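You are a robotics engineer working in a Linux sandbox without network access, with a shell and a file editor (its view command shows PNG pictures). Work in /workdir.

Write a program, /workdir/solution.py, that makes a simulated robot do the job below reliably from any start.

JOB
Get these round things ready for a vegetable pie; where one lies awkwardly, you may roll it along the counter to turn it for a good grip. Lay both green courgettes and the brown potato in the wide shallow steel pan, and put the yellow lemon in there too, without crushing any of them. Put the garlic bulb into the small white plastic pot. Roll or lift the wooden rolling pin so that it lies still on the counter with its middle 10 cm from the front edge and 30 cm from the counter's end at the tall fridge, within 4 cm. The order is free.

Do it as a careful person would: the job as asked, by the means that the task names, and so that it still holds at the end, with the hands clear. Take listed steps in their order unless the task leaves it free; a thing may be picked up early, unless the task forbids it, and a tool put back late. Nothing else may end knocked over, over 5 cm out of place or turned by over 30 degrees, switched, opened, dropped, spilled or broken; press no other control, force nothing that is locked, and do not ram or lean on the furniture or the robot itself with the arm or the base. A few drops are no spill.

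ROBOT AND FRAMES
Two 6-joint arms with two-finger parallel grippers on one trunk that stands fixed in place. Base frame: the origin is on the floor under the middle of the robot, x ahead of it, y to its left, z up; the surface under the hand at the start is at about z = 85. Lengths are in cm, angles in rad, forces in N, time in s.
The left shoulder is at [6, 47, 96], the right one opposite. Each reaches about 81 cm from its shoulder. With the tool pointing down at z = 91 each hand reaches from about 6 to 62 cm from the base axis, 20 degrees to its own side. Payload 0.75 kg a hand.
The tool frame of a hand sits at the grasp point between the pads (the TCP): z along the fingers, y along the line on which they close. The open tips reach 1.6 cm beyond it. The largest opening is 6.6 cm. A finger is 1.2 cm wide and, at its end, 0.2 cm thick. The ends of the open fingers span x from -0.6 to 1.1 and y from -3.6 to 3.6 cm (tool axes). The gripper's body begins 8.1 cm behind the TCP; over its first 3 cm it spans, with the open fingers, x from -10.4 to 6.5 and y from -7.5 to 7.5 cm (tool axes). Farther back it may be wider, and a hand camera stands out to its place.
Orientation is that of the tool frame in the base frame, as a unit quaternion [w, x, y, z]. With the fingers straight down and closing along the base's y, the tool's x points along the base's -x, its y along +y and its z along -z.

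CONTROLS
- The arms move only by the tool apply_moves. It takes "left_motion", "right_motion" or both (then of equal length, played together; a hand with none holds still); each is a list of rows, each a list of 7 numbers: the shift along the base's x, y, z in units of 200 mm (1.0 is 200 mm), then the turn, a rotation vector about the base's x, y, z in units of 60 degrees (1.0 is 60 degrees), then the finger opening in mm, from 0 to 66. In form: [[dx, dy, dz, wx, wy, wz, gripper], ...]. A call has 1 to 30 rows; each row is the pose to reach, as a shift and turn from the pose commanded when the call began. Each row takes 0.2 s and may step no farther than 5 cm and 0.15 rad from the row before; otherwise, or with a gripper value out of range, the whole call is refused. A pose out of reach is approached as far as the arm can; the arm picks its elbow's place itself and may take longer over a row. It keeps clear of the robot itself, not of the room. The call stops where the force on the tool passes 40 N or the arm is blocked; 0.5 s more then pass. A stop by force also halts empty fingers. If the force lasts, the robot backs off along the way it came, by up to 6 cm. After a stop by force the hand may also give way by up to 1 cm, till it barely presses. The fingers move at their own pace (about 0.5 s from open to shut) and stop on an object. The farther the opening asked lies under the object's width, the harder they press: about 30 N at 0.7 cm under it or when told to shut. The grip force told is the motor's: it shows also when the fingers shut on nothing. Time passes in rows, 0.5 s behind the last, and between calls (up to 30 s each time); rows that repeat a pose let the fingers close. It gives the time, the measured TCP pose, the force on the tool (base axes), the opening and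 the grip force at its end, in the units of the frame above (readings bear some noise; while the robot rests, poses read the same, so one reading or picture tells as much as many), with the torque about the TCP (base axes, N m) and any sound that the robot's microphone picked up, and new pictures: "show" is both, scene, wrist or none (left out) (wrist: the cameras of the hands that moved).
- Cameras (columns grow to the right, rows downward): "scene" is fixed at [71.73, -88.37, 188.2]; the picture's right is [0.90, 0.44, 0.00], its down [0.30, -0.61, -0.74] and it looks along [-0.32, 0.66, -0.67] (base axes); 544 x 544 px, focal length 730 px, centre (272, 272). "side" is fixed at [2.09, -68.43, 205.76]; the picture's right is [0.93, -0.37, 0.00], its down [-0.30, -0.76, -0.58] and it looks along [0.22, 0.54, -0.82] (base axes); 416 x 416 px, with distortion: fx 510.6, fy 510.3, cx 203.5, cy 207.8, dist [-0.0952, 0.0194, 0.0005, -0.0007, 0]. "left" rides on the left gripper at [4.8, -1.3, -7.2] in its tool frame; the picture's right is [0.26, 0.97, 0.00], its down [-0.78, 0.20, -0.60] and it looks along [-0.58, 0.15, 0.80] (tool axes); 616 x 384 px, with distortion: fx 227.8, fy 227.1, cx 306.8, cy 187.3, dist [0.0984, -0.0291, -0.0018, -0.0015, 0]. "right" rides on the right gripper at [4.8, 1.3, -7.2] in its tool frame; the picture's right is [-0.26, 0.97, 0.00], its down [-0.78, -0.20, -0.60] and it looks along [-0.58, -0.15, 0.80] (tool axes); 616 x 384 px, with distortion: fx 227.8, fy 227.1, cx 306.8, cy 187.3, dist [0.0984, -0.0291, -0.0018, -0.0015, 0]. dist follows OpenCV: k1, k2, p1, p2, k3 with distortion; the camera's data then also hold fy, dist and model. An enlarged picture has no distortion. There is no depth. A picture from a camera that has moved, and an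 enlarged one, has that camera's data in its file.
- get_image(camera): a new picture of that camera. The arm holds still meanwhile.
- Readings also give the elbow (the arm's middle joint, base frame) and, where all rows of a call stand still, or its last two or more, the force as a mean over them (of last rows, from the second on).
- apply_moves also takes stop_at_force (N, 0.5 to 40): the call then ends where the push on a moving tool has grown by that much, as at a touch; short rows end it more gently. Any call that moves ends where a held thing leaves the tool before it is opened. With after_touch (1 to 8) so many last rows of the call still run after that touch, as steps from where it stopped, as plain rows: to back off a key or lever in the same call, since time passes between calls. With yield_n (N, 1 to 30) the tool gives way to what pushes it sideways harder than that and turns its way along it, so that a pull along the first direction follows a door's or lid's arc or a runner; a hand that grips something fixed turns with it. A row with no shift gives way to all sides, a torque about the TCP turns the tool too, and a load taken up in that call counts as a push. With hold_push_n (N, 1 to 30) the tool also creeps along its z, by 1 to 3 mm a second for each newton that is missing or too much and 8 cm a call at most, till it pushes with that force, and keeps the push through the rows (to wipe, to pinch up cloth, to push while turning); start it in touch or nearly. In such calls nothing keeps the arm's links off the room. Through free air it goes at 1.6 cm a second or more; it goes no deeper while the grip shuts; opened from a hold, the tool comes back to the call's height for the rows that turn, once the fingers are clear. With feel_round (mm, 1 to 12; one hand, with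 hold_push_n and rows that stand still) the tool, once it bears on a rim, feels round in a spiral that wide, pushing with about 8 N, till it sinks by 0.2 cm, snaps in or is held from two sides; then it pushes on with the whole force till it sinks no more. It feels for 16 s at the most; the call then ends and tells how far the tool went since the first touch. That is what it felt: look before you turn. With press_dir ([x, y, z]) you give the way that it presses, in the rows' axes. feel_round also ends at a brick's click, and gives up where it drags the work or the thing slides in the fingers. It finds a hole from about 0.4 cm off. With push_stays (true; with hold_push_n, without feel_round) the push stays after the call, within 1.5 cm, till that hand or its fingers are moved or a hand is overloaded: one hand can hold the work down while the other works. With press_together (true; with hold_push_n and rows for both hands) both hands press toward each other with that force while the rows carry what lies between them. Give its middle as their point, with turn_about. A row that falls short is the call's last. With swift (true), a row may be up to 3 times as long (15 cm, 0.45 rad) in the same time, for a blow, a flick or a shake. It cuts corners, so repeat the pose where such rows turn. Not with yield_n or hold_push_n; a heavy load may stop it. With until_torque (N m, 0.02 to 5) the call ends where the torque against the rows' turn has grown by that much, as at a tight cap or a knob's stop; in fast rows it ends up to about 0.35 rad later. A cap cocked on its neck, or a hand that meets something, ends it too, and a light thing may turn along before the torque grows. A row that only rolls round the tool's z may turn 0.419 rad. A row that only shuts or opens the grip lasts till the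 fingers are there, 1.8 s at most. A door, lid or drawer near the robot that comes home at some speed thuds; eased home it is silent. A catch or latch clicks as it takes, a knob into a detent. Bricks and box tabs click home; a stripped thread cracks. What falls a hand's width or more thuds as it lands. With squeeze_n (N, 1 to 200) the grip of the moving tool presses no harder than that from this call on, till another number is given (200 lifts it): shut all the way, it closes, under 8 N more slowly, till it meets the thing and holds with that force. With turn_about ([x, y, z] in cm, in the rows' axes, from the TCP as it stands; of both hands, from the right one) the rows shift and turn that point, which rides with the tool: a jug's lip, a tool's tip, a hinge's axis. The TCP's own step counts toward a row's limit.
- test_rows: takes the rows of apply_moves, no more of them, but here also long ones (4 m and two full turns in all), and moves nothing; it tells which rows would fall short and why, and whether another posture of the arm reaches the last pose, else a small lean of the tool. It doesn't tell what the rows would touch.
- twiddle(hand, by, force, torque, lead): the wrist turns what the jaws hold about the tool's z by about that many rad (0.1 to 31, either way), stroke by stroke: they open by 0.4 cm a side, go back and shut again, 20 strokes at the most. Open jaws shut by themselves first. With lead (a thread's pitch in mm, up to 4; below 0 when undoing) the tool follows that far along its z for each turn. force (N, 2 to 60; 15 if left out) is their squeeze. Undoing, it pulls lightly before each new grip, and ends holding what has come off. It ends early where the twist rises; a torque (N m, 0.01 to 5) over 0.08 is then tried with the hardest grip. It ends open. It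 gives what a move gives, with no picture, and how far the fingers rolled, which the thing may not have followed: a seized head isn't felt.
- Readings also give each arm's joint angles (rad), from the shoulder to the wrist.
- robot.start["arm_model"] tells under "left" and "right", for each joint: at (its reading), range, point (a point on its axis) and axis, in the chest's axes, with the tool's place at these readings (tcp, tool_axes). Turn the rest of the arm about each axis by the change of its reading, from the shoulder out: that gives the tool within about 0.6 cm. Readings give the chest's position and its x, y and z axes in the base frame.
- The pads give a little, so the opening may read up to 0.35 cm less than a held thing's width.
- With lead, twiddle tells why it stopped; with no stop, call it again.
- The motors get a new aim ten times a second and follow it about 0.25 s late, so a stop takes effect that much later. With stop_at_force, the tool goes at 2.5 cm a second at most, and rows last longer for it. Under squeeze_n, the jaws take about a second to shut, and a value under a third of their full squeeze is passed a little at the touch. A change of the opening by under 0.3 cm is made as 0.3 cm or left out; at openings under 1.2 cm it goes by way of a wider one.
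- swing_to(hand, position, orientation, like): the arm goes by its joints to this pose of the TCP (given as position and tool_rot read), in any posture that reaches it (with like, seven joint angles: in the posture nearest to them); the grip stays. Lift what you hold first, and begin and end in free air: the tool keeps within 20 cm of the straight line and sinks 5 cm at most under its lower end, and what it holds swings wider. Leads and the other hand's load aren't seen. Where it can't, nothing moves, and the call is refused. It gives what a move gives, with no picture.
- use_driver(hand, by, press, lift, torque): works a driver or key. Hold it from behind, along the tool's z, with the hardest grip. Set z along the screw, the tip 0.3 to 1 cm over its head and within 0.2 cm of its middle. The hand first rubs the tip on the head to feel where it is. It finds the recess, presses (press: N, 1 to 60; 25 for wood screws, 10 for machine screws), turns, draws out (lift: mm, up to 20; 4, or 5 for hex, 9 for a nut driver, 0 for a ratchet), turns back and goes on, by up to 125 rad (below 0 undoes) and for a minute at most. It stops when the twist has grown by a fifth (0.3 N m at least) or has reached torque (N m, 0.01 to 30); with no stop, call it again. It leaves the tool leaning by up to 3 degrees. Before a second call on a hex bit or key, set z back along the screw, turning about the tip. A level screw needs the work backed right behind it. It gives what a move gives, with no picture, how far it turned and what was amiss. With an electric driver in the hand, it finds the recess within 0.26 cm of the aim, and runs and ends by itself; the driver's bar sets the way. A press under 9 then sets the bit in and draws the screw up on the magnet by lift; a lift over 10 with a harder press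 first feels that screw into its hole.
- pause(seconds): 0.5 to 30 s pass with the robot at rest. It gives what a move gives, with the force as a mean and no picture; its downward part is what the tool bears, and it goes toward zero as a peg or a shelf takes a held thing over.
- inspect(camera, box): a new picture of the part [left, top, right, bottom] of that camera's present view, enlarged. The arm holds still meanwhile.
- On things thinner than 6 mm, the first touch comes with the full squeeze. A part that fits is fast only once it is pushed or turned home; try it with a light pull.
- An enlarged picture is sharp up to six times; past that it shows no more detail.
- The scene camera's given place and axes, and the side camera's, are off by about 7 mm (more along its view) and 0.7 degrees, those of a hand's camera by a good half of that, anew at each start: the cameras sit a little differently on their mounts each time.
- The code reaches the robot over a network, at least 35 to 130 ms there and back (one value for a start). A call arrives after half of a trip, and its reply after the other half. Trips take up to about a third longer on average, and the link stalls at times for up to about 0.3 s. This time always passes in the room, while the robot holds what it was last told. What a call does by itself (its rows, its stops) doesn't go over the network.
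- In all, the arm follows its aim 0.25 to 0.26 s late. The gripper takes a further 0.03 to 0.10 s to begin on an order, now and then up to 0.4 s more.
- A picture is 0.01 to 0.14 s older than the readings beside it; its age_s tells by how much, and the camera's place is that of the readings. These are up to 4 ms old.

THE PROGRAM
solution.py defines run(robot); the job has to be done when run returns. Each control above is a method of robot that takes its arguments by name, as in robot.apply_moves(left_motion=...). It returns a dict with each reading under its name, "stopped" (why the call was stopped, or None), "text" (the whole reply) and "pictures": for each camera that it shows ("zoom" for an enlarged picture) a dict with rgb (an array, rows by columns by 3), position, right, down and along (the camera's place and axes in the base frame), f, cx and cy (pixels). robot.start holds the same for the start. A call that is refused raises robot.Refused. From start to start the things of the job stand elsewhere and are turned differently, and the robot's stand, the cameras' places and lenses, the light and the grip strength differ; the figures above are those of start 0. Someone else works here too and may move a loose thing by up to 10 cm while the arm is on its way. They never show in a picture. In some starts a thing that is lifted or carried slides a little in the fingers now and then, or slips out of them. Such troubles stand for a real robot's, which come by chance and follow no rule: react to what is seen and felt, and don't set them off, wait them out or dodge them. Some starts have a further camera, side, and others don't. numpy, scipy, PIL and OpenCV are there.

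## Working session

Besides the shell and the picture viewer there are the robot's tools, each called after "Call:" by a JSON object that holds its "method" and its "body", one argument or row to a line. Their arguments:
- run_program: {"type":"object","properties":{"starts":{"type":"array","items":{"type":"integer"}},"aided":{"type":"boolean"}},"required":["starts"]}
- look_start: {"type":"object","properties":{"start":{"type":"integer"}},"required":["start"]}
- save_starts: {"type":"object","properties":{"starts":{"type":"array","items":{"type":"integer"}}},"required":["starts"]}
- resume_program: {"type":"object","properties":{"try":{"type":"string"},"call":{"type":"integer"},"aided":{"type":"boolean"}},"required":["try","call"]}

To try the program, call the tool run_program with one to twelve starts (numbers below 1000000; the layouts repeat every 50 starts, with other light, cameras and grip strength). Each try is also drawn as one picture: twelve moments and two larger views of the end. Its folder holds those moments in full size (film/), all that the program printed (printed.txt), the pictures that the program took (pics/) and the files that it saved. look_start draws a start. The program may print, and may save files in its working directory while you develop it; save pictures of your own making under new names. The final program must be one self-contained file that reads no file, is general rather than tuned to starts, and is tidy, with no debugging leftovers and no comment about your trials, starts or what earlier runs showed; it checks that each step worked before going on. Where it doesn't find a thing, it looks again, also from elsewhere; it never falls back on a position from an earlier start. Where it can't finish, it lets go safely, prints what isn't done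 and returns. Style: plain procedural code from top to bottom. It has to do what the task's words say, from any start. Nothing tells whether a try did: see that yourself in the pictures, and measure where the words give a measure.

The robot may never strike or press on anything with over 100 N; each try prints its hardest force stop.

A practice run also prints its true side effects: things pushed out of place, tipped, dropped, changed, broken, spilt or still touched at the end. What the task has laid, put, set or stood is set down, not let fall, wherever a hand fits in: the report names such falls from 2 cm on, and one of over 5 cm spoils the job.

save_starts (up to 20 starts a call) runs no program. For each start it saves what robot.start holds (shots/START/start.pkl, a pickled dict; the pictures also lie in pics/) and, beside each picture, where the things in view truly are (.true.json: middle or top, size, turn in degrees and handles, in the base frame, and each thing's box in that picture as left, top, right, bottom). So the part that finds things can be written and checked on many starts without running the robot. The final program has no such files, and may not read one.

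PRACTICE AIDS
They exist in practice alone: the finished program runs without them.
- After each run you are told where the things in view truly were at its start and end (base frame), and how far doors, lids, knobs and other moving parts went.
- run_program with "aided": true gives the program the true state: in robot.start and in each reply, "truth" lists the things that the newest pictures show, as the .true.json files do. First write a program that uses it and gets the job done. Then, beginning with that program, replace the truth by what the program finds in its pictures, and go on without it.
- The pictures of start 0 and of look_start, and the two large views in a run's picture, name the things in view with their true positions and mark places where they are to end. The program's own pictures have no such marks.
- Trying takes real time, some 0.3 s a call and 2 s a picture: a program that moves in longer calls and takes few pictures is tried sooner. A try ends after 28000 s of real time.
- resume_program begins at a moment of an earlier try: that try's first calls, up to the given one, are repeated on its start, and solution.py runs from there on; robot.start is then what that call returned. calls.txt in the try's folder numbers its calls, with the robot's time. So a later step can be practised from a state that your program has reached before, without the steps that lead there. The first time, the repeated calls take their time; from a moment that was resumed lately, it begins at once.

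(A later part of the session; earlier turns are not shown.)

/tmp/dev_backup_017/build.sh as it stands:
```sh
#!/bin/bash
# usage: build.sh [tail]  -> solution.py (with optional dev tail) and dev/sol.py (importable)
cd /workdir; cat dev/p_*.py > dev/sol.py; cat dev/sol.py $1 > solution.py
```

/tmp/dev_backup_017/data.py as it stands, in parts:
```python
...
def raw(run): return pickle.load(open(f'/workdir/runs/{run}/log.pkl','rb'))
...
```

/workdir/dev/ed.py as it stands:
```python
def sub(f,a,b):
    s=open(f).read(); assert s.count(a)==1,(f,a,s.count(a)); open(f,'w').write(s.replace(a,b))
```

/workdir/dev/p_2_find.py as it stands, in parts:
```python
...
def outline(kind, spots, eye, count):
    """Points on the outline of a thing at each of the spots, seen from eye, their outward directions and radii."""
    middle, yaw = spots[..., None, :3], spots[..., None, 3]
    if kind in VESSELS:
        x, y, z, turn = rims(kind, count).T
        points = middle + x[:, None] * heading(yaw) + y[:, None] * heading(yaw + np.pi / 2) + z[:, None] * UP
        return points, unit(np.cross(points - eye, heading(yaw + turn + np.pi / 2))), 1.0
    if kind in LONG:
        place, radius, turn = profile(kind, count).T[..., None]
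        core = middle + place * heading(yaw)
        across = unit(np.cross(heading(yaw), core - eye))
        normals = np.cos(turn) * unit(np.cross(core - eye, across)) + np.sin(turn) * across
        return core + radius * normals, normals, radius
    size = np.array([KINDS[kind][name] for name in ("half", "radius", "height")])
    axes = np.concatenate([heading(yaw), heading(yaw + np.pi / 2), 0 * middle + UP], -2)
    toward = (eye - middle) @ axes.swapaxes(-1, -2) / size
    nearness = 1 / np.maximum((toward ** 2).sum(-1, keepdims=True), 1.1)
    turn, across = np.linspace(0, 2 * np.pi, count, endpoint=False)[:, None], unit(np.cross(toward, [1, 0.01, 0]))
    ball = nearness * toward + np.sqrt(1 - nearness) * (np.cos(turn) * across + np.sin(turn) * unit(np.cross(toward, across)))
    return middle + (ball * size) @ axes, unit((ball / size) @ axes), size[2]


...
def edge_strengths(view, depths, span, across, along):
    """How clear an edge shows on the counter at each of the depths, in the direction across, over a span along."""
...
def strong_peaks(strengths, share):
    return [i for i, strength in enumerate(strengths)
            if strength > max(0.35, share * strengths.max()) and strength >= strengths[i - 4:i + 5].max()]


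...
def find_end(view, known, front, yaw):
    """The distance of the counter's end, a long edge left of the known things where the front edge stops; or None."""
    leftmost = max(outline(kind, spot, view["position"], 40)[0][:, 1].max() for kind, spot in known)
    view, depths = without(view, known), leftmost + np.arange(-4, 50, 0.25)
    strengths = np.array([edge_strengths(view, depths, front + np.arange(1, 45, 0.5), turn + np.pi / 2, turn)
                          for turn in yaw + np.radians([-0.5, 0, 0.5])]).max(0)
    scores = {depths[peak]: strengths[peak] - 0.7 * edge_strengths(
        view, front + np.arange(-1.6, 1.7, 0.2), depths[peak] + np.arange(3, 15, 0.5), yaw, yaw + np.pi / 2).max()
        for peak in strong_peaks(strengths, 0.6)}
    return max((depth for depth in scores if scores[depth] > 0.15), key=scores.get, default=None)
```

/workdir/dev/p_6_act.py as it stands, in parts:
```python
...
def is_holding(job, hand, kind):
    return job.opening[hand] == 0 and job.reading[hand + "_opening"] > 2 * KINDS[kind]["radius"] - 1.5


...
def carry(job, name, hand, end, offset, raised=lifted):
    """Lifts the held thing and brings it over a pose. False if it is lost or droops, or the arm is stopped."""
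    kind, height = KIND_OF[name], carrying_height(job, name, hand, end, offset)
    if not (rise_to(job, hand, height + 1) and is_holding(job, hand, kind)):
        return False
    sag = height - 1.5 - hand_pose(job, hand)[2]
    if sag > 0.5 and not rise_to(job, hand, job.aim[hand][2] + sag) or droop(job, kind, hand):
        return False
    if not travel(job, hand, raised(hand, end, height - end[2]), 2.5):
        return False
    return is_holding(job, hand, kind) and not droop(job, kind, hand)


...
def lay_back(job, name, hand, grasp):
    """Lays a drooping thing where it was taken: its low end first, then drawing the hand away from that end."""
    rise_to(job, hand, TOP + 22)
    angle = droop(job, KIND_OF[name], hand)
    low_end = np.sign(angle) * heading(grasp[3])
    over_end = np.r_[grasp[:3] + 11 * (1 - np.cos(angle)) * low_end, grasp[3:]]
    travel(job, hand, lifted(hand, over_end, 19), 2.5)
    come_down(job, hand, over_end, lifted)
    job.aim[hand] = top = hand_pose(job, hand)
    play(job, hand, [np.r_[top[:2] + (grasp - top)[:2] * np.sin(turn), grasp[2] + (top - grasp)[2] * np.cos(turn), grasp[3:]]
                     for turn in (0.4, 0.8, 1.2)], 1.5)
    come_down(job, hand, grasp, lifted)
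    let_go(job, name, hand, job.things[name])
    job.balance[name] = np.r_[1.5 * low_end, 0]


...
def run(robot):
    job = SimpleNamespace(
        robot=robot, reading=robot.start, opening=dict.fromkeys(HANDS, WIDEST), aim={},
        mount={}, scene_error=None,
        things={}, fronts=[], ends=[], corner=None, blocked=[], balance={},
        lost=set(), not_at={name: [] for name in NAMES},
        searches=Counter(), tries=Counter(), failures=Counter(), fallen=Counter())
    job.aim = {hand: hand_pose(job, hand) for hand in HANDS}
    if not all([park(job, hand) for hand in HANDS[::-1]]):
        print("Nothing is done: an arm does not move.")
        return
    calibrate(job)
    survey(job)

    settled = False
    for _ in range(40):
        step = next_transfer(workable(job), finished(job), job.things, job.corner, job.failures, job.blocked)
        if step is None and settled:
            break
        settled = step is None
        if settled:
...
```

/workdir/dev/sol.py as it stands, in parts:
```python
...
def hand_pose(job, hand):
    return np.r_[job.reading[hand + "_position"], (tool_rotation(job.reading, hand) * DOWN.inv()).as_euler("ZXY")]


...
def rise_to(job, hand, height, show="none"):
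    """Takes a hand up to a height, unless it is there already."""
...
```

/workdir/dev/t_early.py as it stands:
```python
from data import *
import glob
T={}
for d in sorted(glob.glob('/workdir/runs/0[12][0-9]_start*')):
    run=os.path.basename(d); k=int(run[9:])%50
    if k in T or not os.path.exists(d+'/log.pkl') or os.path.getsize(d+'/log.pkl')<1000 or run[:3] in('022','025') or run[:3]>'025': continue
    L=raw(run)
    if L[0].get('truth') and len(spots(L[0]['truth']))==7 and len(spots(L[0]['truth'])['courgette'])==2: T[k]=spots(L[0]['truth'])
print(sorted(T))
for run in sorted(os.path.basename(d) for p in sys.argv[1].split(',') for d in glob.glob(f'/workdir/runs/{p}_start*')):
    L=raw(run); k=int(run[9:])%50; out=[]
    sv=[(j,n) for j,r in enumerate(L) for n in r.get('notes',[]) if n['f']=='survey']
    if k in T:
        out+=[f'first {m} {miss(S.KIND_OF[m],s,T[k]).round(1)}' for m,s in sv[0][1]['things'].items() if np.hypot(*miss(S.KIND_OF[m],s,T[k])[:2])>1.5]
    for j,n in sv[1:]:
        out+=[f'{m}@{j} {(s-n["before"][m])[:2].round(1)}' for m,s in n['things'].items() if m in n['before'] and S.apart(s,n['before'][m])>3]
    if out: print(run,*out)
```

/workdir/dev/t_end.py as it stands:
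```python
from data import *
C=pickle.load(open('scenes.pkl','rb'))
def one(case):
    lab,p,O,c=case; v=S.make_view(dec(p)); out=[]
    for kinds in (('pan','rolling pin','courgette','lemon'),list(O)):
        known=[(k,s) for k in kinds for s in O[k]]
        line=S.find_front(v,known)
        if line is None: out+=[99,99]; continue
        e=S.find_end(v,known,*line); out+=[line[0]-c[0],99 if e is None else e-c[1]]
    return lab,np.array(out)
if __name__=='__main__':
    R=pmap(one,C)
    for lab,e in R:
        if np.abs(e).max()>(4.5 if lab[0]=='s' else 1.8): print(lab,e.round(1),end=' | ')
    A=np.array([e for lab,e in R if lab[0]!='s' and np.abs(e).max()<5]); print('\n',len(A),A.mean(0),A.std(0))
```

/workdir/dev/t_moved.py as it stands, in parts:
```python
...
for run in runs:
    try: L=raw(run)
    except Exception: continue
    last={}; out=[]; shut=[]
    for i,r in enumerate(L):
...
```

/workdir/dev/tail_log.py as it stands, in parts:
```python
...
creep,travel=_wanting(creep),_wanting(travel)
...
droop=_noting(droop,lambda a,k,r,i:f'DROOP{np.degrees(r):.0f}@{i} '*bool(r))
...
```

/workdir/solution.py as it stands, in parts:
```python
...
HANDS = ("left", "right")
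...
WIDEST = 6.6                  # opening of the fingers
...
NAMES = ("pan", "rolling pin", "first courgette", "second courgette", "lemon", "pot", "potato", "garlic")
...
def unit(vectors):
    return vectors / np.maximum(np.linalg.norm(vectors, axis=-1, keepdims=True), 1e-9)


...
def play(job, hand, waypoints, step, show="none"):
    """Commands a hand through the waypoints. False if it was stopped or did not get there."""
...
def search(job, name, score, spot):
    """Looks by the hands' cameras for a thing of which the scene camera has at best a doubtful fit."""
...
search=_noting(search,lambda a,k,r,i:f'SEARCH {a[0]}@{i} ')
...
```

```bash
cd /workdir/dev; export OMP_NUM_THREADS=1; python3 - <<'E'
from ed import sub
sub('t_early.py',"    L=raw(run)\n    if L[0].get","    try: L=raw(run)\n    except Exception: continue\n    if L[0].get")
sub('p_6_act.py','''    if not (rise_to(job, hand, height + 1) and is_holding(job, hand, kind)):
        return False
    sag = height - 1.5 - hand_pose(job, hand)[2]
    if sag > 0.5 and not rise_to(job, hand, job.aim[hand][2] + sag) or droop(job, kind, hand):
        return False
    if not travel(job, hand, raised(hand, end, height - end[2]), 2.5):
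        return False
''','''    goal = height + 1
    for _ in range(3):
        if not (rise_to(job, hand, goal) and is_holding(job, hand, kind)):
            return False
        sag = height - 1.5 - hand_pose(job, hand)[2]
        goal = job.aim[hand][2] + sag
    if droop(job, kind, hand) or not travel(job, hand, raised(hand, end, height - end[2]), 2.5):
        return False
''')
E
./build.sh dev/tail_log.py; python3 t_early.py 022,025 2>&1 | cut -c1-250 | head -20; cat t_moved.py | head -20
```

```text
[0, 1, 2, 3, 4, 5, 6, 7, 8, 9, 10, 11, 12, 13, 14, 15, 16, 17, 18, 19]
022_start358 first second courgette [ 2.2  0.2 -2.9] first garlic [-0.1  1.5  0. ] second courgette@108 [ -0.5 -12.7] potato@108 [ 3.  -7.6] rolling pin@108 [46.7 31.1] rolling pin@141 [-1.4  5.6]
022_start364 first potato [-0.3  2.  -7. ] first garlic [1.1 1.2 0. ]
025_start400 first garlic [-1.2  1.1  0. ]
025_start408 first pot [0.3 1.6 0. ]
025_start409 first courgette@106 [-6.4 -1.7]
"things whose true place jumped while not being the one in work"
from data import *
runs=sorted(os.path.basename(d) for p in sys.argv[1].split(',') for d in glob.glob(f'/workdir/runs/{p}*'))
for run in runs:
    try: L=raw(run)
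    except Exception: continue
    last={}; out=[]; shut=[]
    for i,r in enumerate(L):
        if r['call']=='apply_moves':
            h='left' if 'left_motion' in r['args'] else 'right'
            if r[h+'_opening']<6.3 and r[h+'_opening']>2: shut.append((i,np.array(r[h+'_position'])))
        for k,ss in spots(r.get('truth') or []).items():
            if k=='courgette':
                if len(ss)<2: continue
                if len(last.get(k,[]))<2: last[k]=[(i,s) for s in ss]; continue
                D=lambda a,b:min(np.linalg.norm(a[:2]-b[1][:2]),3)
                if D(ss[0],last[k][1])+D(ss[1],last[k][0])<D(ss[0],last[k][0])+D(ss[1],last[k][1]): ss=ss[::-1]
            for m_,s in enumerate(ss):
                c=[(np.linalg.norm(s[:2]-o[:2]),n,j) for n,(j,o) in enumerate(last.get(k,[]))]
                if not c: last.setdefault(k,[]).append((i,s)); continue
```

```bash
cd /workdir/dev; python3 - <<'E'
from ed import sub
sub('p_6_act.py','''    play(job, hand, [np.r_[top[:2] + (grasp - top)[:2] * np.sin(turn), grasp[2] + (top - grasp)[2] * np.cos(turn), grasp[3:]]
                     for turn in (0.4, 0.8, 1.2)], 1.5)
''','''    shares = [np.array([np.sin(turn), np.sin(turn), 1 - np.cos(turn)]) for turn in (0.4, 0.8, 1.2)]
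    play(job, hand, [np.r_[top[:3] + share * (grasp - top)[:3], grasp[3:]] for share in shares], 1.5)
''')
sub('p_2_find.py','''    return middle + (ball * size) @ axes''','''    return middle + (ball * size) @ axes''')
sub('p_2_find.py','''    ball = nearness * toward + np.sqrt(1 - nearness) * (np.cos(turn) * across + np.sin(turn) * unit(np.cross(toward, across)))
''','''    circle = np.cos(turn) * across + np.sin(turn) * unit(np.cross(toward, across))
    ball = nearness * toward + np.sqrt(1 - nearness) * circle
''')
sub('p_2_find.py','''    scores = {depths[peak]: strengths[peak] - 0.7 * edge_strengths(
        view, front + np.arange(-1.6, 1.7, 0.2), depths[peak] + np.arange(3, 15, 0.5), yaw, yaw + np.pi / 2).max()
        for peak in strong_peaks(strengths, 0.6)}
''','''    scores = {}
    for peak in strong_peaks(strengths, 0.6):
        beyond = depths[peak] + np.arange(3, 15, 0.5)
        goes_on = edge_strengths(view, front + np.arange(-1.6, 1.7, 0.2), beyond, yaw, yaw + np.pi / 2).max()
        scores[depths[peak]] = strengths[peak] - 0.7 * goes_on
''')
sub('p_6_act.py','''    job = SimpleNamespace(
        robot=robot, reading=robot.start, opening=dict.fromkeys(HANDS, WIDEST), aim={},
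        mount={}, scene_error=None,
        things={}, fronts=[], ends=[], corner=None, blocked=[], balance={},
        lost=set(), not_at={name: [] for name in NAMES},
        searches=Counter(), tries=Counter(), failures=Counter(), fallen=Counter())
''','''    job = SimpleNamespace(
        robot=robot, reading=robot.start,
        aim={}, opening=dict.fromkeys(HANDS, WIDEST),   # what each hand was last told
        mount={}, scene_error=None,                     # how the cameras sit
        things={}, lost=set(),                          # the spots, and the things to look for afresh
        not_at={name: [] for name in NAMES},            # spots that are in doubt
        fronts=[], ends=[], corner=None,                # the counter's edges
        blocked=[],                                     # spots at which a hand could not come down
        balance={},                                     # shifts of the next grasp toward an end that drooped
        fallen=Counter(),                               # tries left to lay again what has slipped
        searches=Counter(), tries=Counter(), failures=Counter())
''')
E
./build.sh; cd ..; python3 - <<'E'
import ast,re,collections
src=open('solution.py').read(); t=ast.parse(src)
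loads=collections.Counter(n.id for n in ast.walk(t) if isinstance(n,ast.Name) and isinstance(n.ctx,ast.Load))
top=[n.name for n in t.body if isinstance(n,ast.FunctionDef)]+[x.id for n in t.body if isinstance(n,ast.Assign) for x in ast.walk(n.targets[0]) if isinstance(x,ast.Name)]
print('unused top',[n for n in top if not loads[n]])
for f in t.body:
    if isinstance(f,ast.FunctionDef):
        l={n.id for n in ast.walk(f) if isinstance(n,ast.Name) and isinstance(n.ctx,ast.Load)}
        s={n.id for n in ast.walk(f) if isinstance(n,ast.Name) and isinstance(n.ctx,ast.Store)}|{a.arg for a in f.args.args}
        if s-l-{'_'}: print(f.name,s-l-{'_'})
print('long',[(i+1,len(l)) for i,l in enumerate(src.split('\n')) if len(l)>120], len(src.split('\n')))
print([l.strip()[:70] for l in src.split('\n') if re.search(r'open\(|pickle|truth|debug|TODO|print\(|import ',l)])
E
cd dev; OMP_NUM_THREADS=1 python3 t_end.py | cut -c1-400; cp ../solution.py /workdir/dev/final_v1.py
```

```text
unused top ['run']
long [] 1466
['from collections import Counter', 'from types import SimpleNamespace', 'import cv2', 'import numpy as np', 'from scipy.optimize import least_squares', 'from scipy.spatial.transform import Rotation', 'print("Nothing is done: an arm does not move.")', 'print("The", step["hand"], "arm is stuck.")', 'print("Not found:", ", ".join(missing))', 'print("Not in place: " + ", ".join(undone) if undone else "All is in p']
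017/218 [ 0.4 -0.9  0.4 -1.8] | 019/312 [0.8 2.4 0.8 3. ] | s10 [-2.8  5.9 -2.8  5.7] | s11 [-0.  -4.5 -0.  -5. ] | s256 [-1.2  4.6 -1.2  4.7] | 
 65 [-0.05  0.05 -0.04  0.02] [0.29 0.67 0.28 0.76]
```

```bash
cd /workdir; wc -l solution.py; cmp solution.py dev/final_v1.py && echo same; python3 -m py_compile solution.py && echo ok; ls | head -50
```

```text
1465 solution.py
same
ok
__pycache__
dev
pics
runs
shots
solution.py
start0
```

Call:
{"method": "run_program", "body": {
  "starts": [20,21,22,23,24,25,26,27,28,29,30,31]
}}

```text
start 20: the program ran to its end; ended at 310 s after 175 calls; force stops 0; side effects: none; picture: runs/026_start20/film.png
truly, at the start (base frame, cm): courgette middle [42.8, -24.6, 87.1], turned 178.0 degrees; wide steel pan middle [51.2, 5.9, 88.2], turned 13.0 degrees; courgette middle [43.0, 26.2, 87.1], turned 0.0 degrees; unpeeled potato middle [24.8, 34.8, 87.4], turned 3.0 degrees; garlic middle [40.6, 37.2, 87.1], turned 94.0 degrees; deli pot middle [50.3, 43.4, 88.1], turned 19.0 degrees; lemon middle [26.3, -34.4, 87.6], turned 119.0 degrees; rolling pin middle [28.0, 3.2, 87.6], turned -90.0 degrees; cooled counter top top [61.0, -35.0, 85.0], turned -90.0 degrees
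truly, at the end (base frame, cm): courgette middle [55.4, 2.0, 87.1], turned -139.0 degrees; wide steel pan middle [51.2, 5.9, 88.2], turned 13.0 degrees; courgette middle [53.1, 9.1, 87.1], turned 42.0 degrees; unpeeled potato middle [43.9, 11.1, 87.8], turned -69.0 degrees; garlic middle [48.6, 42.5, 87.5], turned 147.0 degrees; deli pot middle [49.2, 42.7, 88.1], turned 14.0 degrees; lemon middle [42.2, -0.6, 87.9], turned 38.0 degrees; rolling pin middle [29.7, 29.9, 87.6], turned -98.0 degrees; cooled counter top top [61.0, -35.0, 85.0], turned -90.0 degrees
truly, parts that move: top cold drawer slides from 0 (shut) to 460 (open) mm: 0 at the start, 0 to 0 on the way, 0 at the end; middle counter door turns from 0 (shut) to 105 (open) degrees: 0 at the start, 0 to 0 on the way, 0 at the end
All is in place.

start 21: the program ran to its end; ended at 361 s after 201 calls; force stops 0; side effects: none; picture: runs/026_start21/film.png
truly, at the start (base frame, cm): courgette middle [52.5, -26.9, 87.1], turned -84.0 degrees; wide steel pan middle [62.6, 5.2, 88.2], turned 175.0 degrees; courgette middle [60.3, 28.6, 87.1], turned -2.0 degrees; unpeeled potato middle [32.6, 27.5, 87.4], turned 66.0 degrees; garlic middle [34.7, 45.5, 87.1], turned -159.0 degrees; deli pot middle [46.9, 48.8, 88.1], turned -161.0 degrees; lemon middle [33.8, -29.8, 87.6], turned -35.0 degrees; rolling pin middle [34.5, 1.0, 87.6], turned 91.0 degrees; cooled counter top top [66.0, -40.0, 85.0], turned -90.0 degrees
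truly, at the end (base frame, cm): courgette middle [65.8, 9.2, 87.5], turned -31.0 degrees; wide steel pan middle [62.3, 5.1, 88.2], turned 175.0 degrees; courgette middle [60.7, 4.7, 87.1], turned -18.0 degrees; unpeeled potato middle [52.3, 11.9, 87.8], turned -175.0 degrees; garlic middle [46.9, 48.0, 87.4], turned 154.0 degrees; deli pot middle [46.9, 48.7, 88.1], turned -163.0 degrees; lemon middle [53.8, -0.2, 87.9], turned 88.0 degrees; rolling pin middle [35.8, 24.1, 87.5], turned 89.0 degrees; cooled counter top top [66.0, -40.0, 85.0], turned -90.0 degrees
truly, parts that move: top cold drawer slides from 0 (shut) to 460 (open) mm: 0 at the start, 0 to 0 on the way, 0 at the end
All is in place.

start 22: the program ran to its end; ended at 405 s after 217 calls; force stops 0; side effects: rolling pin is still touched; picture: runs/026_start22/film.png
truly, at the start (base frame, cm): courgette middle [52.6, -12.0, 87.1], turned 2.0 degrees; wide steel pan middle [53.0, 15.5, 88.2], turned -14.0 degrees; courgette middle [45.6, 41.8, 87.1], turned -178.0 degrees; unpeeled potato middle [28.2, 47.8, 87.4], turned 71.0 degrees; garlic middle [41.6, 48.6, 87.1], turned -16.0 degrees; deli pot middle [52.5, 50.3, 88.1], turned 88.0 degrees; lemon middle [34.5, -22.6, 87.6], turned -25.0 degrees; rolling pin middle [28.0, 16.6, 87.6], turned -90.0 degrees; cooled counter top top [61.0, -40.0, 85.0], turned -90.0 degrees; mince portion middle [56.0, -48.0, 88.9], turned -174.0 degrees; mince portion middle [56.0, -58.0, 88.9], turned 67.0 degrees; mince portion middle [56.0, -68.0, 88.9], turned 56.0 degrees; prep board middle [61.0, -58.0, 85.9], turned -88.0 degrees; mince portion middle [66.0, -48.0, 88.9], turned 175.0 degrees
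truly, at the end (base frame, cm): courgette middle [46.2, 16.9, 87.1], turned 71.0 degrees; wide steel pan middle [53.0, 15.5, 88.2], turned -14.0 degrees; courgette middle [51.3, 15.9, 87.5], turned 71.0 degrees; unpeeled potato middle [56.5, 8.4, 87.8], turned -38.0 degrees; garlic middle [52.9, 49.7, 87.4], turned -51.0 degrees; deli pot middle [52.2, 50.3, 88.1], turned 87.0 degrees; lemon middle [60.0, 17.4, 88.0], turned 157.0 degrees; rolling pin middle [10.5, 16.2, 85.8], turned -87.0 degrees; cooled counter top top [61.0, -40.0, 85.0], turned -90.0 degrees
truly, parts that move: top cold drawer slides from 0 (shut) to 460 (open) mm: 0 at the start, 0 to 0 on the way, 0 at the end
Not found: rolling pin
Not in place: rolling pin

start 23: the program ran to its end; ended at 310 s after 177 calls; force stops 0; side effects: none; picture: runs/026_start23/film.png
truly, at the start (base frame, cm): courgette middle [38.3, -30.1, 87.1], turned 85.0 degrees; wide steel pan middle [51.3, -1.2, 88.2], turned 175.0 degrees; courgette middle [43.0, 21.0, 87.1], turned 0.0 degrees; unpeeled potato middle [24.1, 39.8, 87.4], turned -146.0 degrees; garlic middle [42.3, 45.6, 87.1], turned 138.0 degrees; deli pot middle [44.7, 30.0, 88.1], turned -103.0 degrees; lemon middle [23.8, -42.7, 87.6], turned 72.0 degrees; rolling pin middle [28.0, -2.0, 87.6], turned -90.0 degrees; cooled counter top top [61.0, -35.0, 85.0], turned -90.0 degrees
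truly, at the end (base frame, cm): courgette middle [50.5, -5.6, 87.1], turned -34.0 degrees; wide steel pan middle [50.9, -0.6, 88.2], turned 174.0 degrees; courgette middle [55.8, 2.0, 87.5], turned -36.0 degrees; unpeeled potato middle [42.7, 5.8, 87.8], turned -118.0 degrees; garlic middle [43.8, 31.2, 87.4], turned 57.0 degrees; deli pot middle [44.6, 30.5, 88.1], turned -102.0 degrees; lemon middle [41.8, -5.8, 87.9], turned 83.0 degrees; rolling pin middle [28.6, 30.6, 87.5], turned -89.0 degrees; cooled counter top top [61.0, -35.0, 85.0], turned -90.0 degrees
truly, parts that move: top cold drawer slides from 0 (shut) to 460 (open) mm: 0 at the start, 0 to 0 on the way, 0 at the end
All is in place.

start 24: the program ran to its end; ended at 343 s after 186 calls; force stops 0; side effects: none; picture: runs/026_start24/film.png
truly, at the start (base frame, cm): courgette middle [48.8, -33.4, 87.1], turned 177.0 degrees; wide steel pan middle [49.7, -9.4, 88.2], turned 101.0 degrees; courgette middle [52.7, 18.5, 87.1], turned -7.0 degrees; unpeeled potato middle [28.9, 25.5, 87.4], turned 124.0 degrees; garlic middle [51.0, 27.8, 87.1], turned 94.0 degrees; deli pot middle [46.4, 35.7, 88.1], turned 96.0 degrees; lemon middle [31.1, -44.2, 87.6], turned 2.0 degrees; rolling pin middle [29.0, -5.7, 87.6], turned 92.0 degrees; cooled counter top top [66.0, -40.0, 85.0], turned -90.0 degrees
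truly, at the end (base frame, cm): courgette middle [51.4, -16.6, 87.5], turned -149.0 degrees; wide steel pan middle [49.7, -9.4, 88.2], turned 101.0 degrees; courgette middle [45.3, -5.0, 87.5], turned -32.0 degrees; unpeeled potato middle [50.6, -0.9, 87.8], turned 111.0 degrees; garlic middle [44.8, 35.5, 87.5], turned 169.0 degrees; deli pot middle [45.9, 35.3, 88.1], turned 94.0 degrees; lemon middle [44.8, -11.6, 88.0], turned 41.0 degrees; rolling pin middle [33.7, 25.5, 87.5], turned 80.0 degrees; cooled counter top top [66.0, -40.0, 85.0], turned -90.0 degrees
truly, parts that move: top cold drawer slides from 0 (shut) to 460 (open) mm: 0 at the start, 0 to 0 on the way, 0 at the end
All is in place.

start 25: the program ran to its end; ended at 395 s after 210 calls; force stops 0; side effects: none; picture: runs/026_start25/film.png
truly, at the start (base frame, cm): courgette middle [50.6, -36.7, 87.1], turned 60.0 degrees; wide steel pan middle [58.9, -4.3, 88.2], turned -175.0 degrees; courgette middle [37.6, 18.8, 87.1], turned -5.0 degrees; unpeeled potato middle [29.2, 36.6, 87.4], turned -78.0 degrees; garlic middle [37.9, 26.3, 87.1], turned -33.0 degrees; deli pot middle [56.1, 32.5, 88.1], turned 109.0 degrees; lemon middle [39.1, -29.6, 87.6], turned -101.0 degrees; rolling pin middle [29.6, -6.5, 87.6], turned 88.0 degrees; cooled counter top top [66.0, -50.0, 85.0], turned -90.0 degrees
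truly, at the end (base frame, cm): courgette middle [61.8, -7.4, 87.5], turned 39.0 degrees; wide steel pan middle [58.6, -4.2, 88.2], turned -174.0 degrees; courgette middle [57.5, -2.9, 87.1], turned -157.0 degrees; unpeeled potato middle [50.1, 1.5, 87.8], turned -73.0 degrees; garlic middle [55.4, 32.7, 87.4], turned 37.0 degrees; deli pot middle [55.9, 32.4, 88.1], turned 109.0 degrees; lemon middle [50.3, -10.8, 87.9], turned -168.0 degrees; rolling pin middle [34.4, 14.2, 87.5], turned 94.0 degrees; cooled counter top top [66.0, -50.0, 85.0], turned -90.0 degrees
truly, parts that move: top cold drawer slides from 0 (shut) to 460 (open) mm: 0 at the start, 0 to 0 on the way, 0 at the end
All is in place.

start 26: the program ran to its end; ended at 379 s after 207 calls; force stops 0; side effects: none; picture: runs/026_start26/film.png
truly, at the start (base frame, cm): courgette middle [60.8, -31.9, 87.1], turned 40.0 degrees; wide steel pan middle [61.1, -5.0, 88.2], turned 173.0 degrees; courgette middle [50.4, 22.6, 87.1], turned 77.0 degrees; unpeeled potato middle [33.5, 31.7, 87.4], turned 60.0 degrees; garlic middle [46.3, 37.7, 87.1], turned 11.0 degrees; deli pot middle [66.7, 27.5, 88.1], turned -60.0 degrees; lemon middle [32.4, -43.4, 87.6], turned -93.0 degrees; rolling pin middle [38.0, -6.3, 87.6], turned -90.0 degrees; cooled counter top top [71.0, -45.0, 85.0], turned -90.0 degrees; wiping cloth middle [45.2, -85.1, 85.0], its own corners [[31.3, -74.4, 85.1], [34.2, -98.2, 85.1], [58.2, -95.5, 85.1], [55.4, -71.8, 85.1]], 100% lying open; mince portion middle [66.0, -73.0, 88.9], turned 56.0 degrees; mince portion middle [66.0, -63.0, 88.9], turned 67.0 degrees; mince portion middle [66.0, -53.0, 88.9], turned -174.0 degrees; prep board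 middle [71.0, -63.0, 85.9], turned -88.0 degrees
truly, at the end (base frame, cm): courgette middle [63.5, -10.3, 87.1], turned 18.0 degrees; wide steel pan middle [60.6, -6.2, 88.2], turned 175.0 degrees; courgette middle [59.4, -6.4, 87.4], turned 8.0 degrees; unpeeled potato middle [54.8, 0.7, 87.8], turned -69.0 degrees; garlic middle [67.6, 28.5, 87.5], turned 40.0 degrees; deli pot middle [67.0, 28.6, 88.1], turned -54.0 degrees; lemon middle [49.2, -12.9, 87.9], turned 114.0 degrees; rolling pin middle [39.1, 19.1, 87.5], turned -91.0 degrees; cooled counter top top [71.0, -45.0, 85.0], turned -90.0 degrees
truly, parts that move: top cold drawer slides from 0 (shut) to 460 (open) mm: 0 at the start, 0 to 0 on the way, 0 at the end
All is in place.

start 27: the program ran to its end; ended at 357 s after 206 calls; force stops 0; side effects: none; picture: runs/026_start27/film.png
truly, at the start (base frame, cm): courgette middle [45.0, -31.6, 87.1], turned 113.0 degrees; wide steel pan middle [58.3, -5.9, 88.2], turned 2.0 degrees; courgette middle [52.2, 16.5, 87.1], turned -180.0 degrees; unpeeled potato middle [29.5, 33.1, 87.4], turned 144.0 degrees; garlic middle [39.0, 21.8, 87.1], turned -88.0 degrees; deli pot middle [54.6, 27.3, 88.1], turned -66.0 degrees; lemon middle [31.4, -49.6, 87.6], turned -164.0 degrees; rolling pin middle [30.3, -9.5, 87.6], turned 89.0 degrees; cooled counter top top [66.0, -35.0, 85.0], turned -90.0 degrees
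truly, at the end (base frame, cm): courgette middle [60.8, -10.1, 87.5], turned 33.0 degrees; wide steel pan middle [58.0, -5.7, 88.2], turned 3.0 degrees; courgette middle [58.4, -3.5, 87.1], turned 32.0 degrees; unpeeled potato middle [49.3, 0.2, 87.8], turned 99.0 degrees; garlic middle [54.8, 27.2, 87.4], turned -65.0 degrees; deli pot middle [54.6, 27.5, 88.1], turned -58.0 degrees; lemon middle [49.0, -12.5, 87.9], turned -177.0 degrees; rolling pin middle [35.5, 30.4, 87.5], turned 92.0 degrees; cooled counter top top [66.0, -35.0, 85.0], turned -90.0 degrees
truly, parts that move: top cold drawer slides from 0 (shut) to 460 (open) mm: 0 at the start, 0 to 0 on the way, 0 at the end
All is in place.

start 28: the program ran to its end; ended at 325 s after 177 calls; force stops 0; side effects: none; picture: runs/026_start28/film.png
truly, at the start (base frame, cm): courgette middle [55.7, -27.8, 87.1], turned 19.0 degrees; wide steel pan middle [52.2, 2.4, 88.2], turned 163.0 degrees; courgette middle [43.0, 25.8, 87.1], turned 0.0 degrees; unpeeled potato middle [28.6, 30.9, 87.4], turned 87.0 degrees; garlic middle [49.5, 33.8, 87.1], turned -122.0 degrees; deli pot middle [62.9, 32.7, 88.1], turned 67.0 degrees; lemon middle [37.2, -35.0, 87.6], turned -91.0 degrees; rolling pin middle [28.0, 2.8, 87.6], turned -90.0 degrees; cooled counter top top [61.0, -35.0, 85.0], turned -90.0 degrees; wiping cloth middle [35.2, -75.1, 85.0], its own corners [[21.3, -64.4, 85.1], [24.2, -88.2, 85.1], [48.2, -85.5, 85.1], [45.4, -61.8, 85.1]], 100% lying open; mince portion middle [56.0, -63.0, 88.9], turned 56.0 degrees; mince portion middle [56.0, -53.0, 88.9], turned 67.0 degrees; prep board middle [61.0, -53.0, 85.9], turned -88.0 degrees; mince portion middle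 [56.0, -43.0, 88.9], turned -174.0 degrees; mince portion middle [66.0, -53.0, 88.9], turned -101.0 degrees; burger press ram middle [69.0, -89.0, 105.8], slid to -0.0 (shut 0.0, open 9.7)
truly, at the end (base frame, cm): courgette middle [52.8, -2.8, 87.1], turned 13.0 degrees; wide steel pan middle [52.2, 2.4, 88.2], turned 163.0 degrees; courgette middle [54.9, 2.6, 87.1], turned 0.0 degrees; unpeeled potato middle [47.0, 10.8, 87.8], turned -126.0 degrees; garlic middle [63.9, 33.5, 87.4], turned -45.0 degrees; deli pot middle [62.7, 33.4, 88.1], turned 63.0 degrees; lemon middle [41.3, 1.7, 87.9], turned 162.0 degrees; rolling pin middle [29.9, 29.6, 87.5], turned -86.0 degrees; cooled counter top top [61.0, -35.0, 85.0], turned -90.0 degrees
truly, parts that move: burger press ram slides from 0 (shut) to 97 (open) mm: -0 at the start, -0 to -0 on the way, -0 at the end; top cold drawer slides from 0 (shut) to 460 (open) mm: 0 at the start, 0 to 0 on the way, 0 at the end
All is in place.

start 29: the program ran to its end; ended at 350 s after 197 calls; force stops 0; side effects: none; picture: runs/026_start29/film.png
truly, at the start (base frame, cm): courgette middle [41.2, -36.4, 87.1], turned 164.0 degrees; wide steel pan middle [53.6, -7.5, 88.2], turned 89.0 degrees; courgette middle [47.3, 13.6, 87.1], turned 176.0 degrees; unpeeled potato middle [35.0, 31.0, 87.4], turned 93.0 degrees; garlic middle [42.6, 41.2, 87.1], turned 152.0 degrees; deli pot middle [58.2, 30.8, 88.1], turned 38.0 degrees; lemon middle [39.5, -50.2, 87.6], turned -145.0 degrees; rolling pin middle [31.8, -9.0, 87.6], turned -90.0 degrees; cooled counter top top [66.0, -45.0, 85.0], turned -90.0 degrees
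truly, at the end (base frame, cm): courgette middle [50.7, -11.5, 87.5], turned -121.0 degrees; wide steel pan middle [53.6, -7.5, 88.2], turned 89.0 degrees; courgette middle [57.2, -11.7, 87.1], turned 59.0 degrees; unpeeled potato middle [50.3, 1.5, 87.8], turned 124.0 degrees; garlic middle [58.6, 31.3, 87.4], turned 67.0 degrees; deli pot middle [58.3, 31.4, 88.1], turned 37.0 degrees; lemon middle [47.0, -6.5, 88.0], turned 178.0 degrees; rolling pin middle [33.5, 20.5, 87.5], turned -124.0 degrees; cooled counter top top [66.0, -45.0, 85.0], turned -90.0 degrees
truly, parts that move: top cold drawer slides from 0 (shut) to 460 (open) mm: 0 at the start, 0 to 0 on the way, 0 at the end
All is in place.

start 30: the program ran to its end; ended at 509 s after 263 calls; force stops 0; side effects: none; picture: runs/026_start30/film.png
truly, at the start (base frame, cm): courgette middle [48.4, -32.0, 87.1], turned 98.0 degrees; wide steel pan middle [65.5, -4.2, 88.2], turned 2.0 degrees; courgette middle [56.9, 28.1, 87.1], turned 98.0 degrees; unpeeled potato middle [40.2, 28.5, 87.4], turned 126.0 degrees; garlic middle [49.1, 24.8, 87.1], turned -84.0 degrees; deli pot middle [70.8, 26.8, 88.1], turned 82.0 degrees; lemon middle [33.6, -47.4, 87.6], turned -159.0 degrees; rolling pin middle [38.1, 1.6, 87.6], turned -106.0 degrees; cooled counter top top [71.0, -40.0, 85.0], turned -90.0 degrees
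truly, at the end (base frame, cm): courgette middle [65.4, -10.1, 87.5], turned 31.0 degrees; wide steel pan middle [63.5, -5.4, 88.2], turned 2.0 degrees; courgette middle [61.4, -5.5, 87.1], turned 14.0 degrees; unpeeled potato middle [57.7, 1.0, 87.8], turned 127.0 degrees; garlic middle [71.7, 27.7, 87.7], turned -93.0 degrees; deli pot middle [71.0, 27.0, 88.1], turned 83.0 degrees; lemon middle [54.4, -11.7, 87.9], turned 27.0 degrees; rolling pin middle [40.9, 25.1, 87.6], turned -92.0 degrees; cooled counter top top [71.0, -40.0, 85.0], turned -90.0 degrees
truly, parts that move: top cold drawer slides from 0 (shut) to 460 (open) mm: 0 at the start, 0 to 0 on the way, 0 at the end
All is in place.

start 31: the program ran to its end; ended at 356 s after 201 calls; force stops 0; side effects: none; picture: runs/026_start31/film.png
truly, at the start (base frame, cm): courgette middle [41.5, -39.9, 87.1], turned 104.0 degrees; wide steel pan middle [54.4, -6.7, 88.2], turned 175.0 degrees; courgette middle [47.1, 16.6, 87.1], turned 1.0 degrees; unpeeled potato middle [29.2, 19.7, 87.4], turned 143.0 degrees; garlic middle [38.1, 29.7, 87.1], turned 27.0 degrees; deli pot middle [67.5, 19.7, 88.1], turned 91.0 degrees; lemon middle [30.9, -55.4, 87.6], turned -135.0 degrees; rolling pin middle [29.3, -8.7, 87.6], turned 92.0 degrees; cooled counter top top [66.0, -40.0, 85.0], turned -90.0 degrees
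truly, at the end (base frame, cm): courgette middle [57.1, -13.2, 87.5], turned 12.0 degrees; wide steel pan middle [54.4, -6.7, 88.2], turned 175.0 degrees; courgette middle [58.6, -4.8, 87.5], turned -153.0 degrees; unpeeled potato middle [49.5, -1.8, 87.8], turned 142.0 degrees; garlic middle [67.6, 20.2, 87.4], turned 79.0 degrees; deli pot middle [66.7, 20.7, 88.1], turned 92.0 degrees; lemon middle [45.3, -9.7, 88.0], turned 175.0 degrees; rolling pin middle [36.2, 24.9, 87.5], turned 58.0 degrees; cooled counter top top [66.0, -40.0, 85.0], turned -90.0 degrees
truly, parts that move: top cold drawer slides from 0 (shut) to 460 (open) mm: 0 at the start, 0 to 0 on the way, 0 at the end
All is in place.
```

View /workdir/runs/026_start22/film.png

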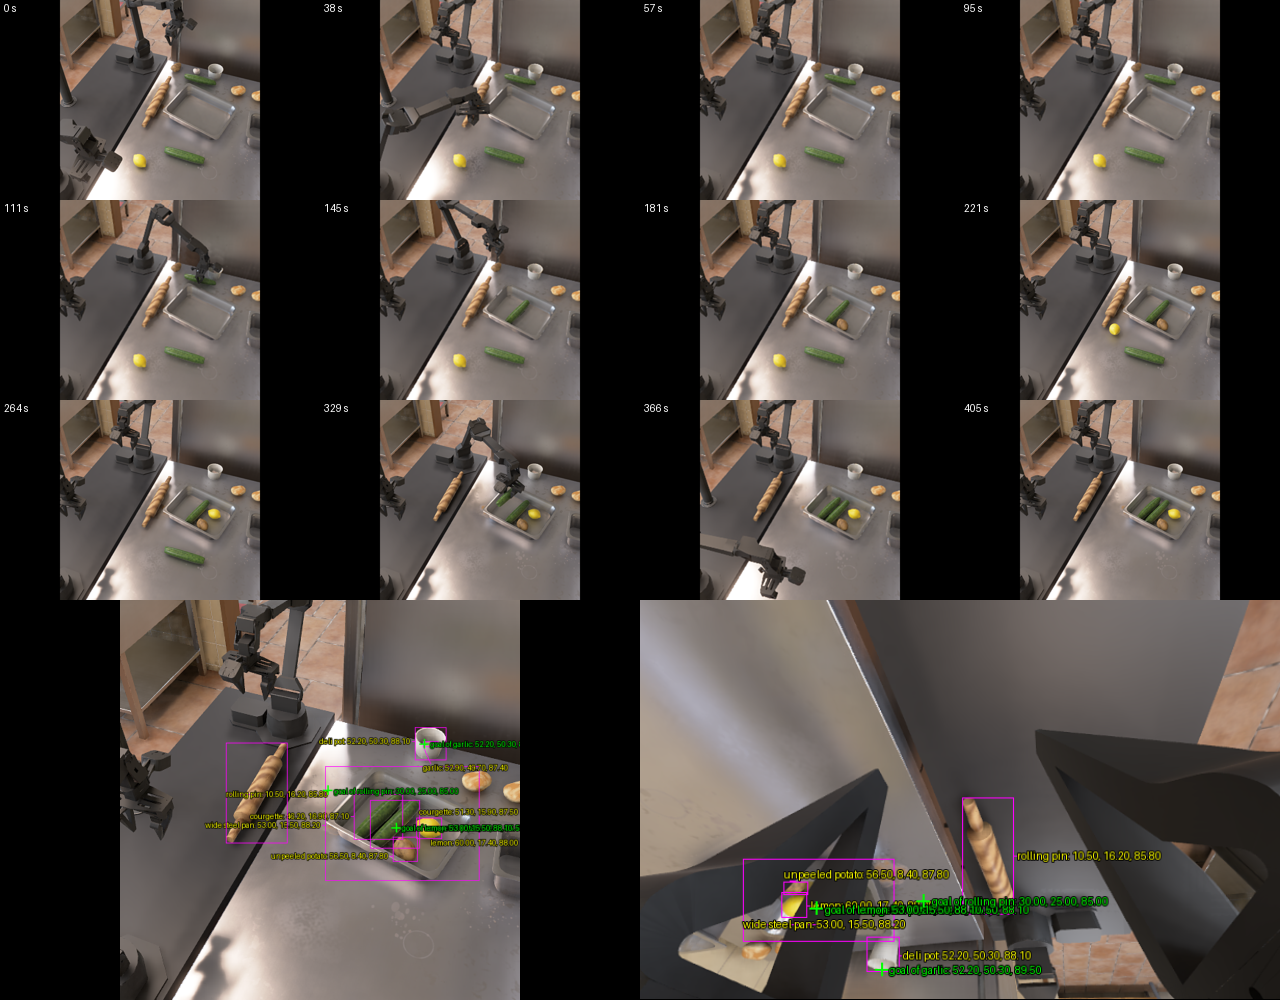

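```bash
cd /workdir/runs/026_start22; ls; ls pics | wc -l; ls film; cat printed.txt | head; cut -c1-170 calls.txt | head -120
```

```text
calls.txt
film
film.png
pics
printed.txt
solution.py
160
00_0s.png
01_38s.png
02_57s.png
03_95s.png
04_111s.png
05_145s.png
06_181s.png
07_221s.png
08_264s.png
09_329s.png
10_366s.png
11_405s.png
Not found: rolling pin
Not in place: rolling pin
1 3.4 s apply_moves
2 6.7 s apply_moves
3 11.7 s apply_moves
4 12.4 s apply_moves
5 12.5 s inspect
6 14.1 s apply_moves
7 14.1 s inspect
8 15.7 s apply_moves
9 17.8 s apply_moves
10 17.8 s inspect
11 19.4 s apply_moves
12 19.4 s inspect
13 21.0 s apply_moves
14 26.0 s apply_moves
15 29.5 s apply_moves
16 29.6 s inspect
17 31.2 s apply_moves
18 31.2 s inspect
19 34.0 s apply_moves
20 36.0 s apply_moves
21 36.0 s inspect
22 37.6 s apply_moves
23 37.7 s inspect
24 39.6 s apply_moves
25 43.0 s apply_moves
26 43.1 s get_image
27 47.1 s apply_moves
28 50.2 s apply_moves
29 53.6 s apply_moves
30 57.4 s apply_moves
31 66.2 s apply_moves
32 68.3 s apply_moves
33 69.8 s apply_moves
34 70.8 s apply_moves
35 71.7 s apply_moves
36 73.9 s apply_moves
37 76.6 s apply_moves
38 79.2 s apply_moves
39 79.2 s get_image
40 80.3 s apply_moves
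41 81.7 s apply_moves
42 82.8 s apply_moves
43 83.8 s apply_moves
44 84.8 s apply_moves
45 86.1 s apply_moves
46 87.1 s apply_moves
47 88.4 s apply_moves
48 90.2 s apply_moves
49 95.2 s apply_moves
50 95.3 s get_image
51 102.6 s apply_moves
52 104.8 s apply_moves
53 104.8 s get_image
54 106.5 s apply_moves
55 107.5 s apply_moves
56 108.4 s apply_moves
57 110.8 s apply_moves
58 113.5 s apply_moves
59 113.6 s get_image
60 118.6 s apply_moves
61 118.7 s get_image
62 118.8 s get_image
63 120.8 s apply_moves
64 122.1 s apply_moves
65 123.5 s apply_moves
66 124.4 s apply_moves
67 125.5 s apply_moves
68 126.8 s apply_moves
69 127.8 s apply_moves
70 129.2 s apply_moves
71 130.5 s apply_moves
72 131.7 s apply_moves
73 136.4 s apply_moves
74 136.5 s get_image
75 144.9 s apply_moves
76 147.0 s apply_moves
77 148.5 s apply_moves
78 149.4 s apply_moves
79 150.4 s apply_moves
80 152.2 s apply_moves
81 155.1 s apply_moves
82 160.1 s apply_moves
83 162.4 s apply_moves
84 162.5 s get_image
85 164.9 s apply_moves
86 166.2 s apply_moves
87 167.2 s apply_moves
88 168.3 s apply_moves
89 169.3 s apply_moves
90 170.7 s apply_moves
91 171.6 s apply_moves
92 173.0 s apply_moves
93 174.3 s apply_moves
94 175.4 s apply_moves
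95 180.4 s apply_moves
96 181.1 s apply_moves
97 181.2 s get_image
98 192.1 s apply_moves
99 194.2 s apply_moves
100 195.6 s apply_moves
101 196.6 s apply_moves
102 197.7 s apply_moves
103 199.5 s apply_moves
104 202.0 s apply_moves
105 206.9 s apply_moves
106 207.0 s get_image
107 208.2 s apply_moves
108 209.1 s apply_moves
109 210.5 s apply_moves
110 211.5 s apply_moves
111 212.9 s apply_moves
112 213.8 s apply_moves
113 215.2 s apply_moves
114 216.5 s apply_moves
115 217.6 s apply_moves
116 221.0 s apply_moves
117 221.0 s get_image
118 227.7 s apply_moves
119 229.8 s apply_moves
120 231.3 s apply_moves
```

```bash
cd /workdir/runs/026_start22; sed -n 120,220p calls.txt | awk '{printf "%s:%s %s; ", $1,$2,$4}'; echo; ls pics | grep png | tr '\n' ' '
```

```text
120:231.3 apply_moves; 121:232.2 apply_moves; 122:233.2 apply_moves; 123:235.0 apply_moves; 124:237.9 apply_moves; 125:238.9 apply_moves; 126:243.8 apply_moves; 127:244.8 apply_moves; 128:244.8 get_image; 129:247.2 apply_moves; 130:248.6 apply_moves; 131:249.6 apply_moves; 132:250.5 apply_moves; 133:251.5 apply_moves; 134:252.8 apply_moves; 135:253.8 apply_moves; 136:255.2 apply_moves; 137:256.5 apply_moves; 138:257.6 apply_moves; 139:262.6 apply_moves; 140:263.7 apply_moves; 141:263.8 get_image; 142:273.1 apply_moves; 143:275.3 apply_moves; 144:275.3 get_image; 145:276.6 apply_moves; 146:277.6 apply_moves; 147:278.6 apply_moves; 148:280.9 apply_moves; 149:283.7 apply_moves; 150:284.6 apply_moves; 151:284.7 get_image; 152:288.9 apply_moves; 153:289.0 get_image; 154:289.1 get_image; 155:290.3 apply_moves; 156:291.6 apply_moves; 157:292.6 apply_moves; 158:293.6 apply_moves; 159:294.5 apply_moves; 160:295.6 apply_moves; 161:296.6 apply_moves; 162:298.8 apply_moves; 163:299.7 apply_moves; 164:301.1 apply_moves; 165:302.4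 apply_moves; 166:303.6 apply_moves; 167:306.9 apply_moves; 168:307.0 get_image; 169:313.8 apply_moves; 170:315.7 apply_moves; 171:315.8 get_image; 172:317.4 apply_moves; 173:318.4 apply_moves; 174:319.3 apply_moves; 175:321.5 apply_moves; 176:324.5 apply_moves; 177:325.4 apply_moves; 178:325.5 get_image; 179:329.3 apply_moves; 180:329.3 get_image; 181:329.4 get_image; 182:331.4 apply_moves; 183:332.8 apply_moves; 184:333.8 apply_moves; 185:334.7 apply_moves; 186:335.7 apply_moves; 187:336.6 apply_moves; 188:337.6 apply_moves; 189:338.9 apply_moves; 190:339.9 apply_moves; 191:341.2 apply_moves; 192:342.6 apply_moves; 193:343.7 apply_moves; 194:347.5 apply_moves; 195:347.5 get_image; 196:351.0 apply_moves; 197:353.4 apply_moves; 198:355.9 apply_moves; 199:358.3 apply_moves; 200:361.0 apply_moves; 201:364.2 apply_moves; 202:366.4 apply_moves; 203:368.8 apply_moves; 204:371.1 apply_moves; 205:373.8 apply_moves; 206:377.9 pause; 207:377.9 get_image; 208:381.6 apply_moves; 209:384.0 apply_moves; 210:386.6 apply_moves; 211:388.9 apply_moves; 212:391.6 apply_moves; 213:395.0 apply_moves; 214:397.2 apply_moves; 215:399.6 apply_moves; 216:401.9 apply_moves; 217:404.6 apply_moves; 
000_left.png 000_right.png 000_scene.png 000_side.png 005_left.png 007_zoom.png 009_zoom.png 011_left.png 013_zoom.png 015_zoom.png 019_right.png 020_zoom.png 023_zoom.png 025_right.png 026_zoom.png 029_zoom.png 033_scene.png 034_left.png 037_right.png 040_left.png 042_left.png 051_left.png 061_left.png 065_scene.png 066_left.png 068_left.png 069_scene.png 076_left.png 079_left.png 080_scene.png 090_left.png 094_scene.png 095_left.png 097_left.png 106_scene.png 116_left.png 121_scene.png 122_right.png 124_right.png 132_scene.png 140_right.png 144_scene.png 145_left.png 146_left.png 156_scene.png 165_left.png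 170_scene.png 171_right.png 172_right.png 173_scene.png 180_right.png 182_right.png 183_scene.png 194_right.png 198_scene.png 199_left.png 200_left.png 201_scene.png 208_left.png 210_left.png 211_scene.png 222_left.png 226_scene.png 227_left.png 228_left.png 229_left.png 230_left.png 232_right.png 233_right.png 235_right.png 236_right.png 239_scene.png 240_left.png 241_left.png 242_left.png 243_left.png 245_right.png 246_right.png 247_right.png 249_right.png 
```

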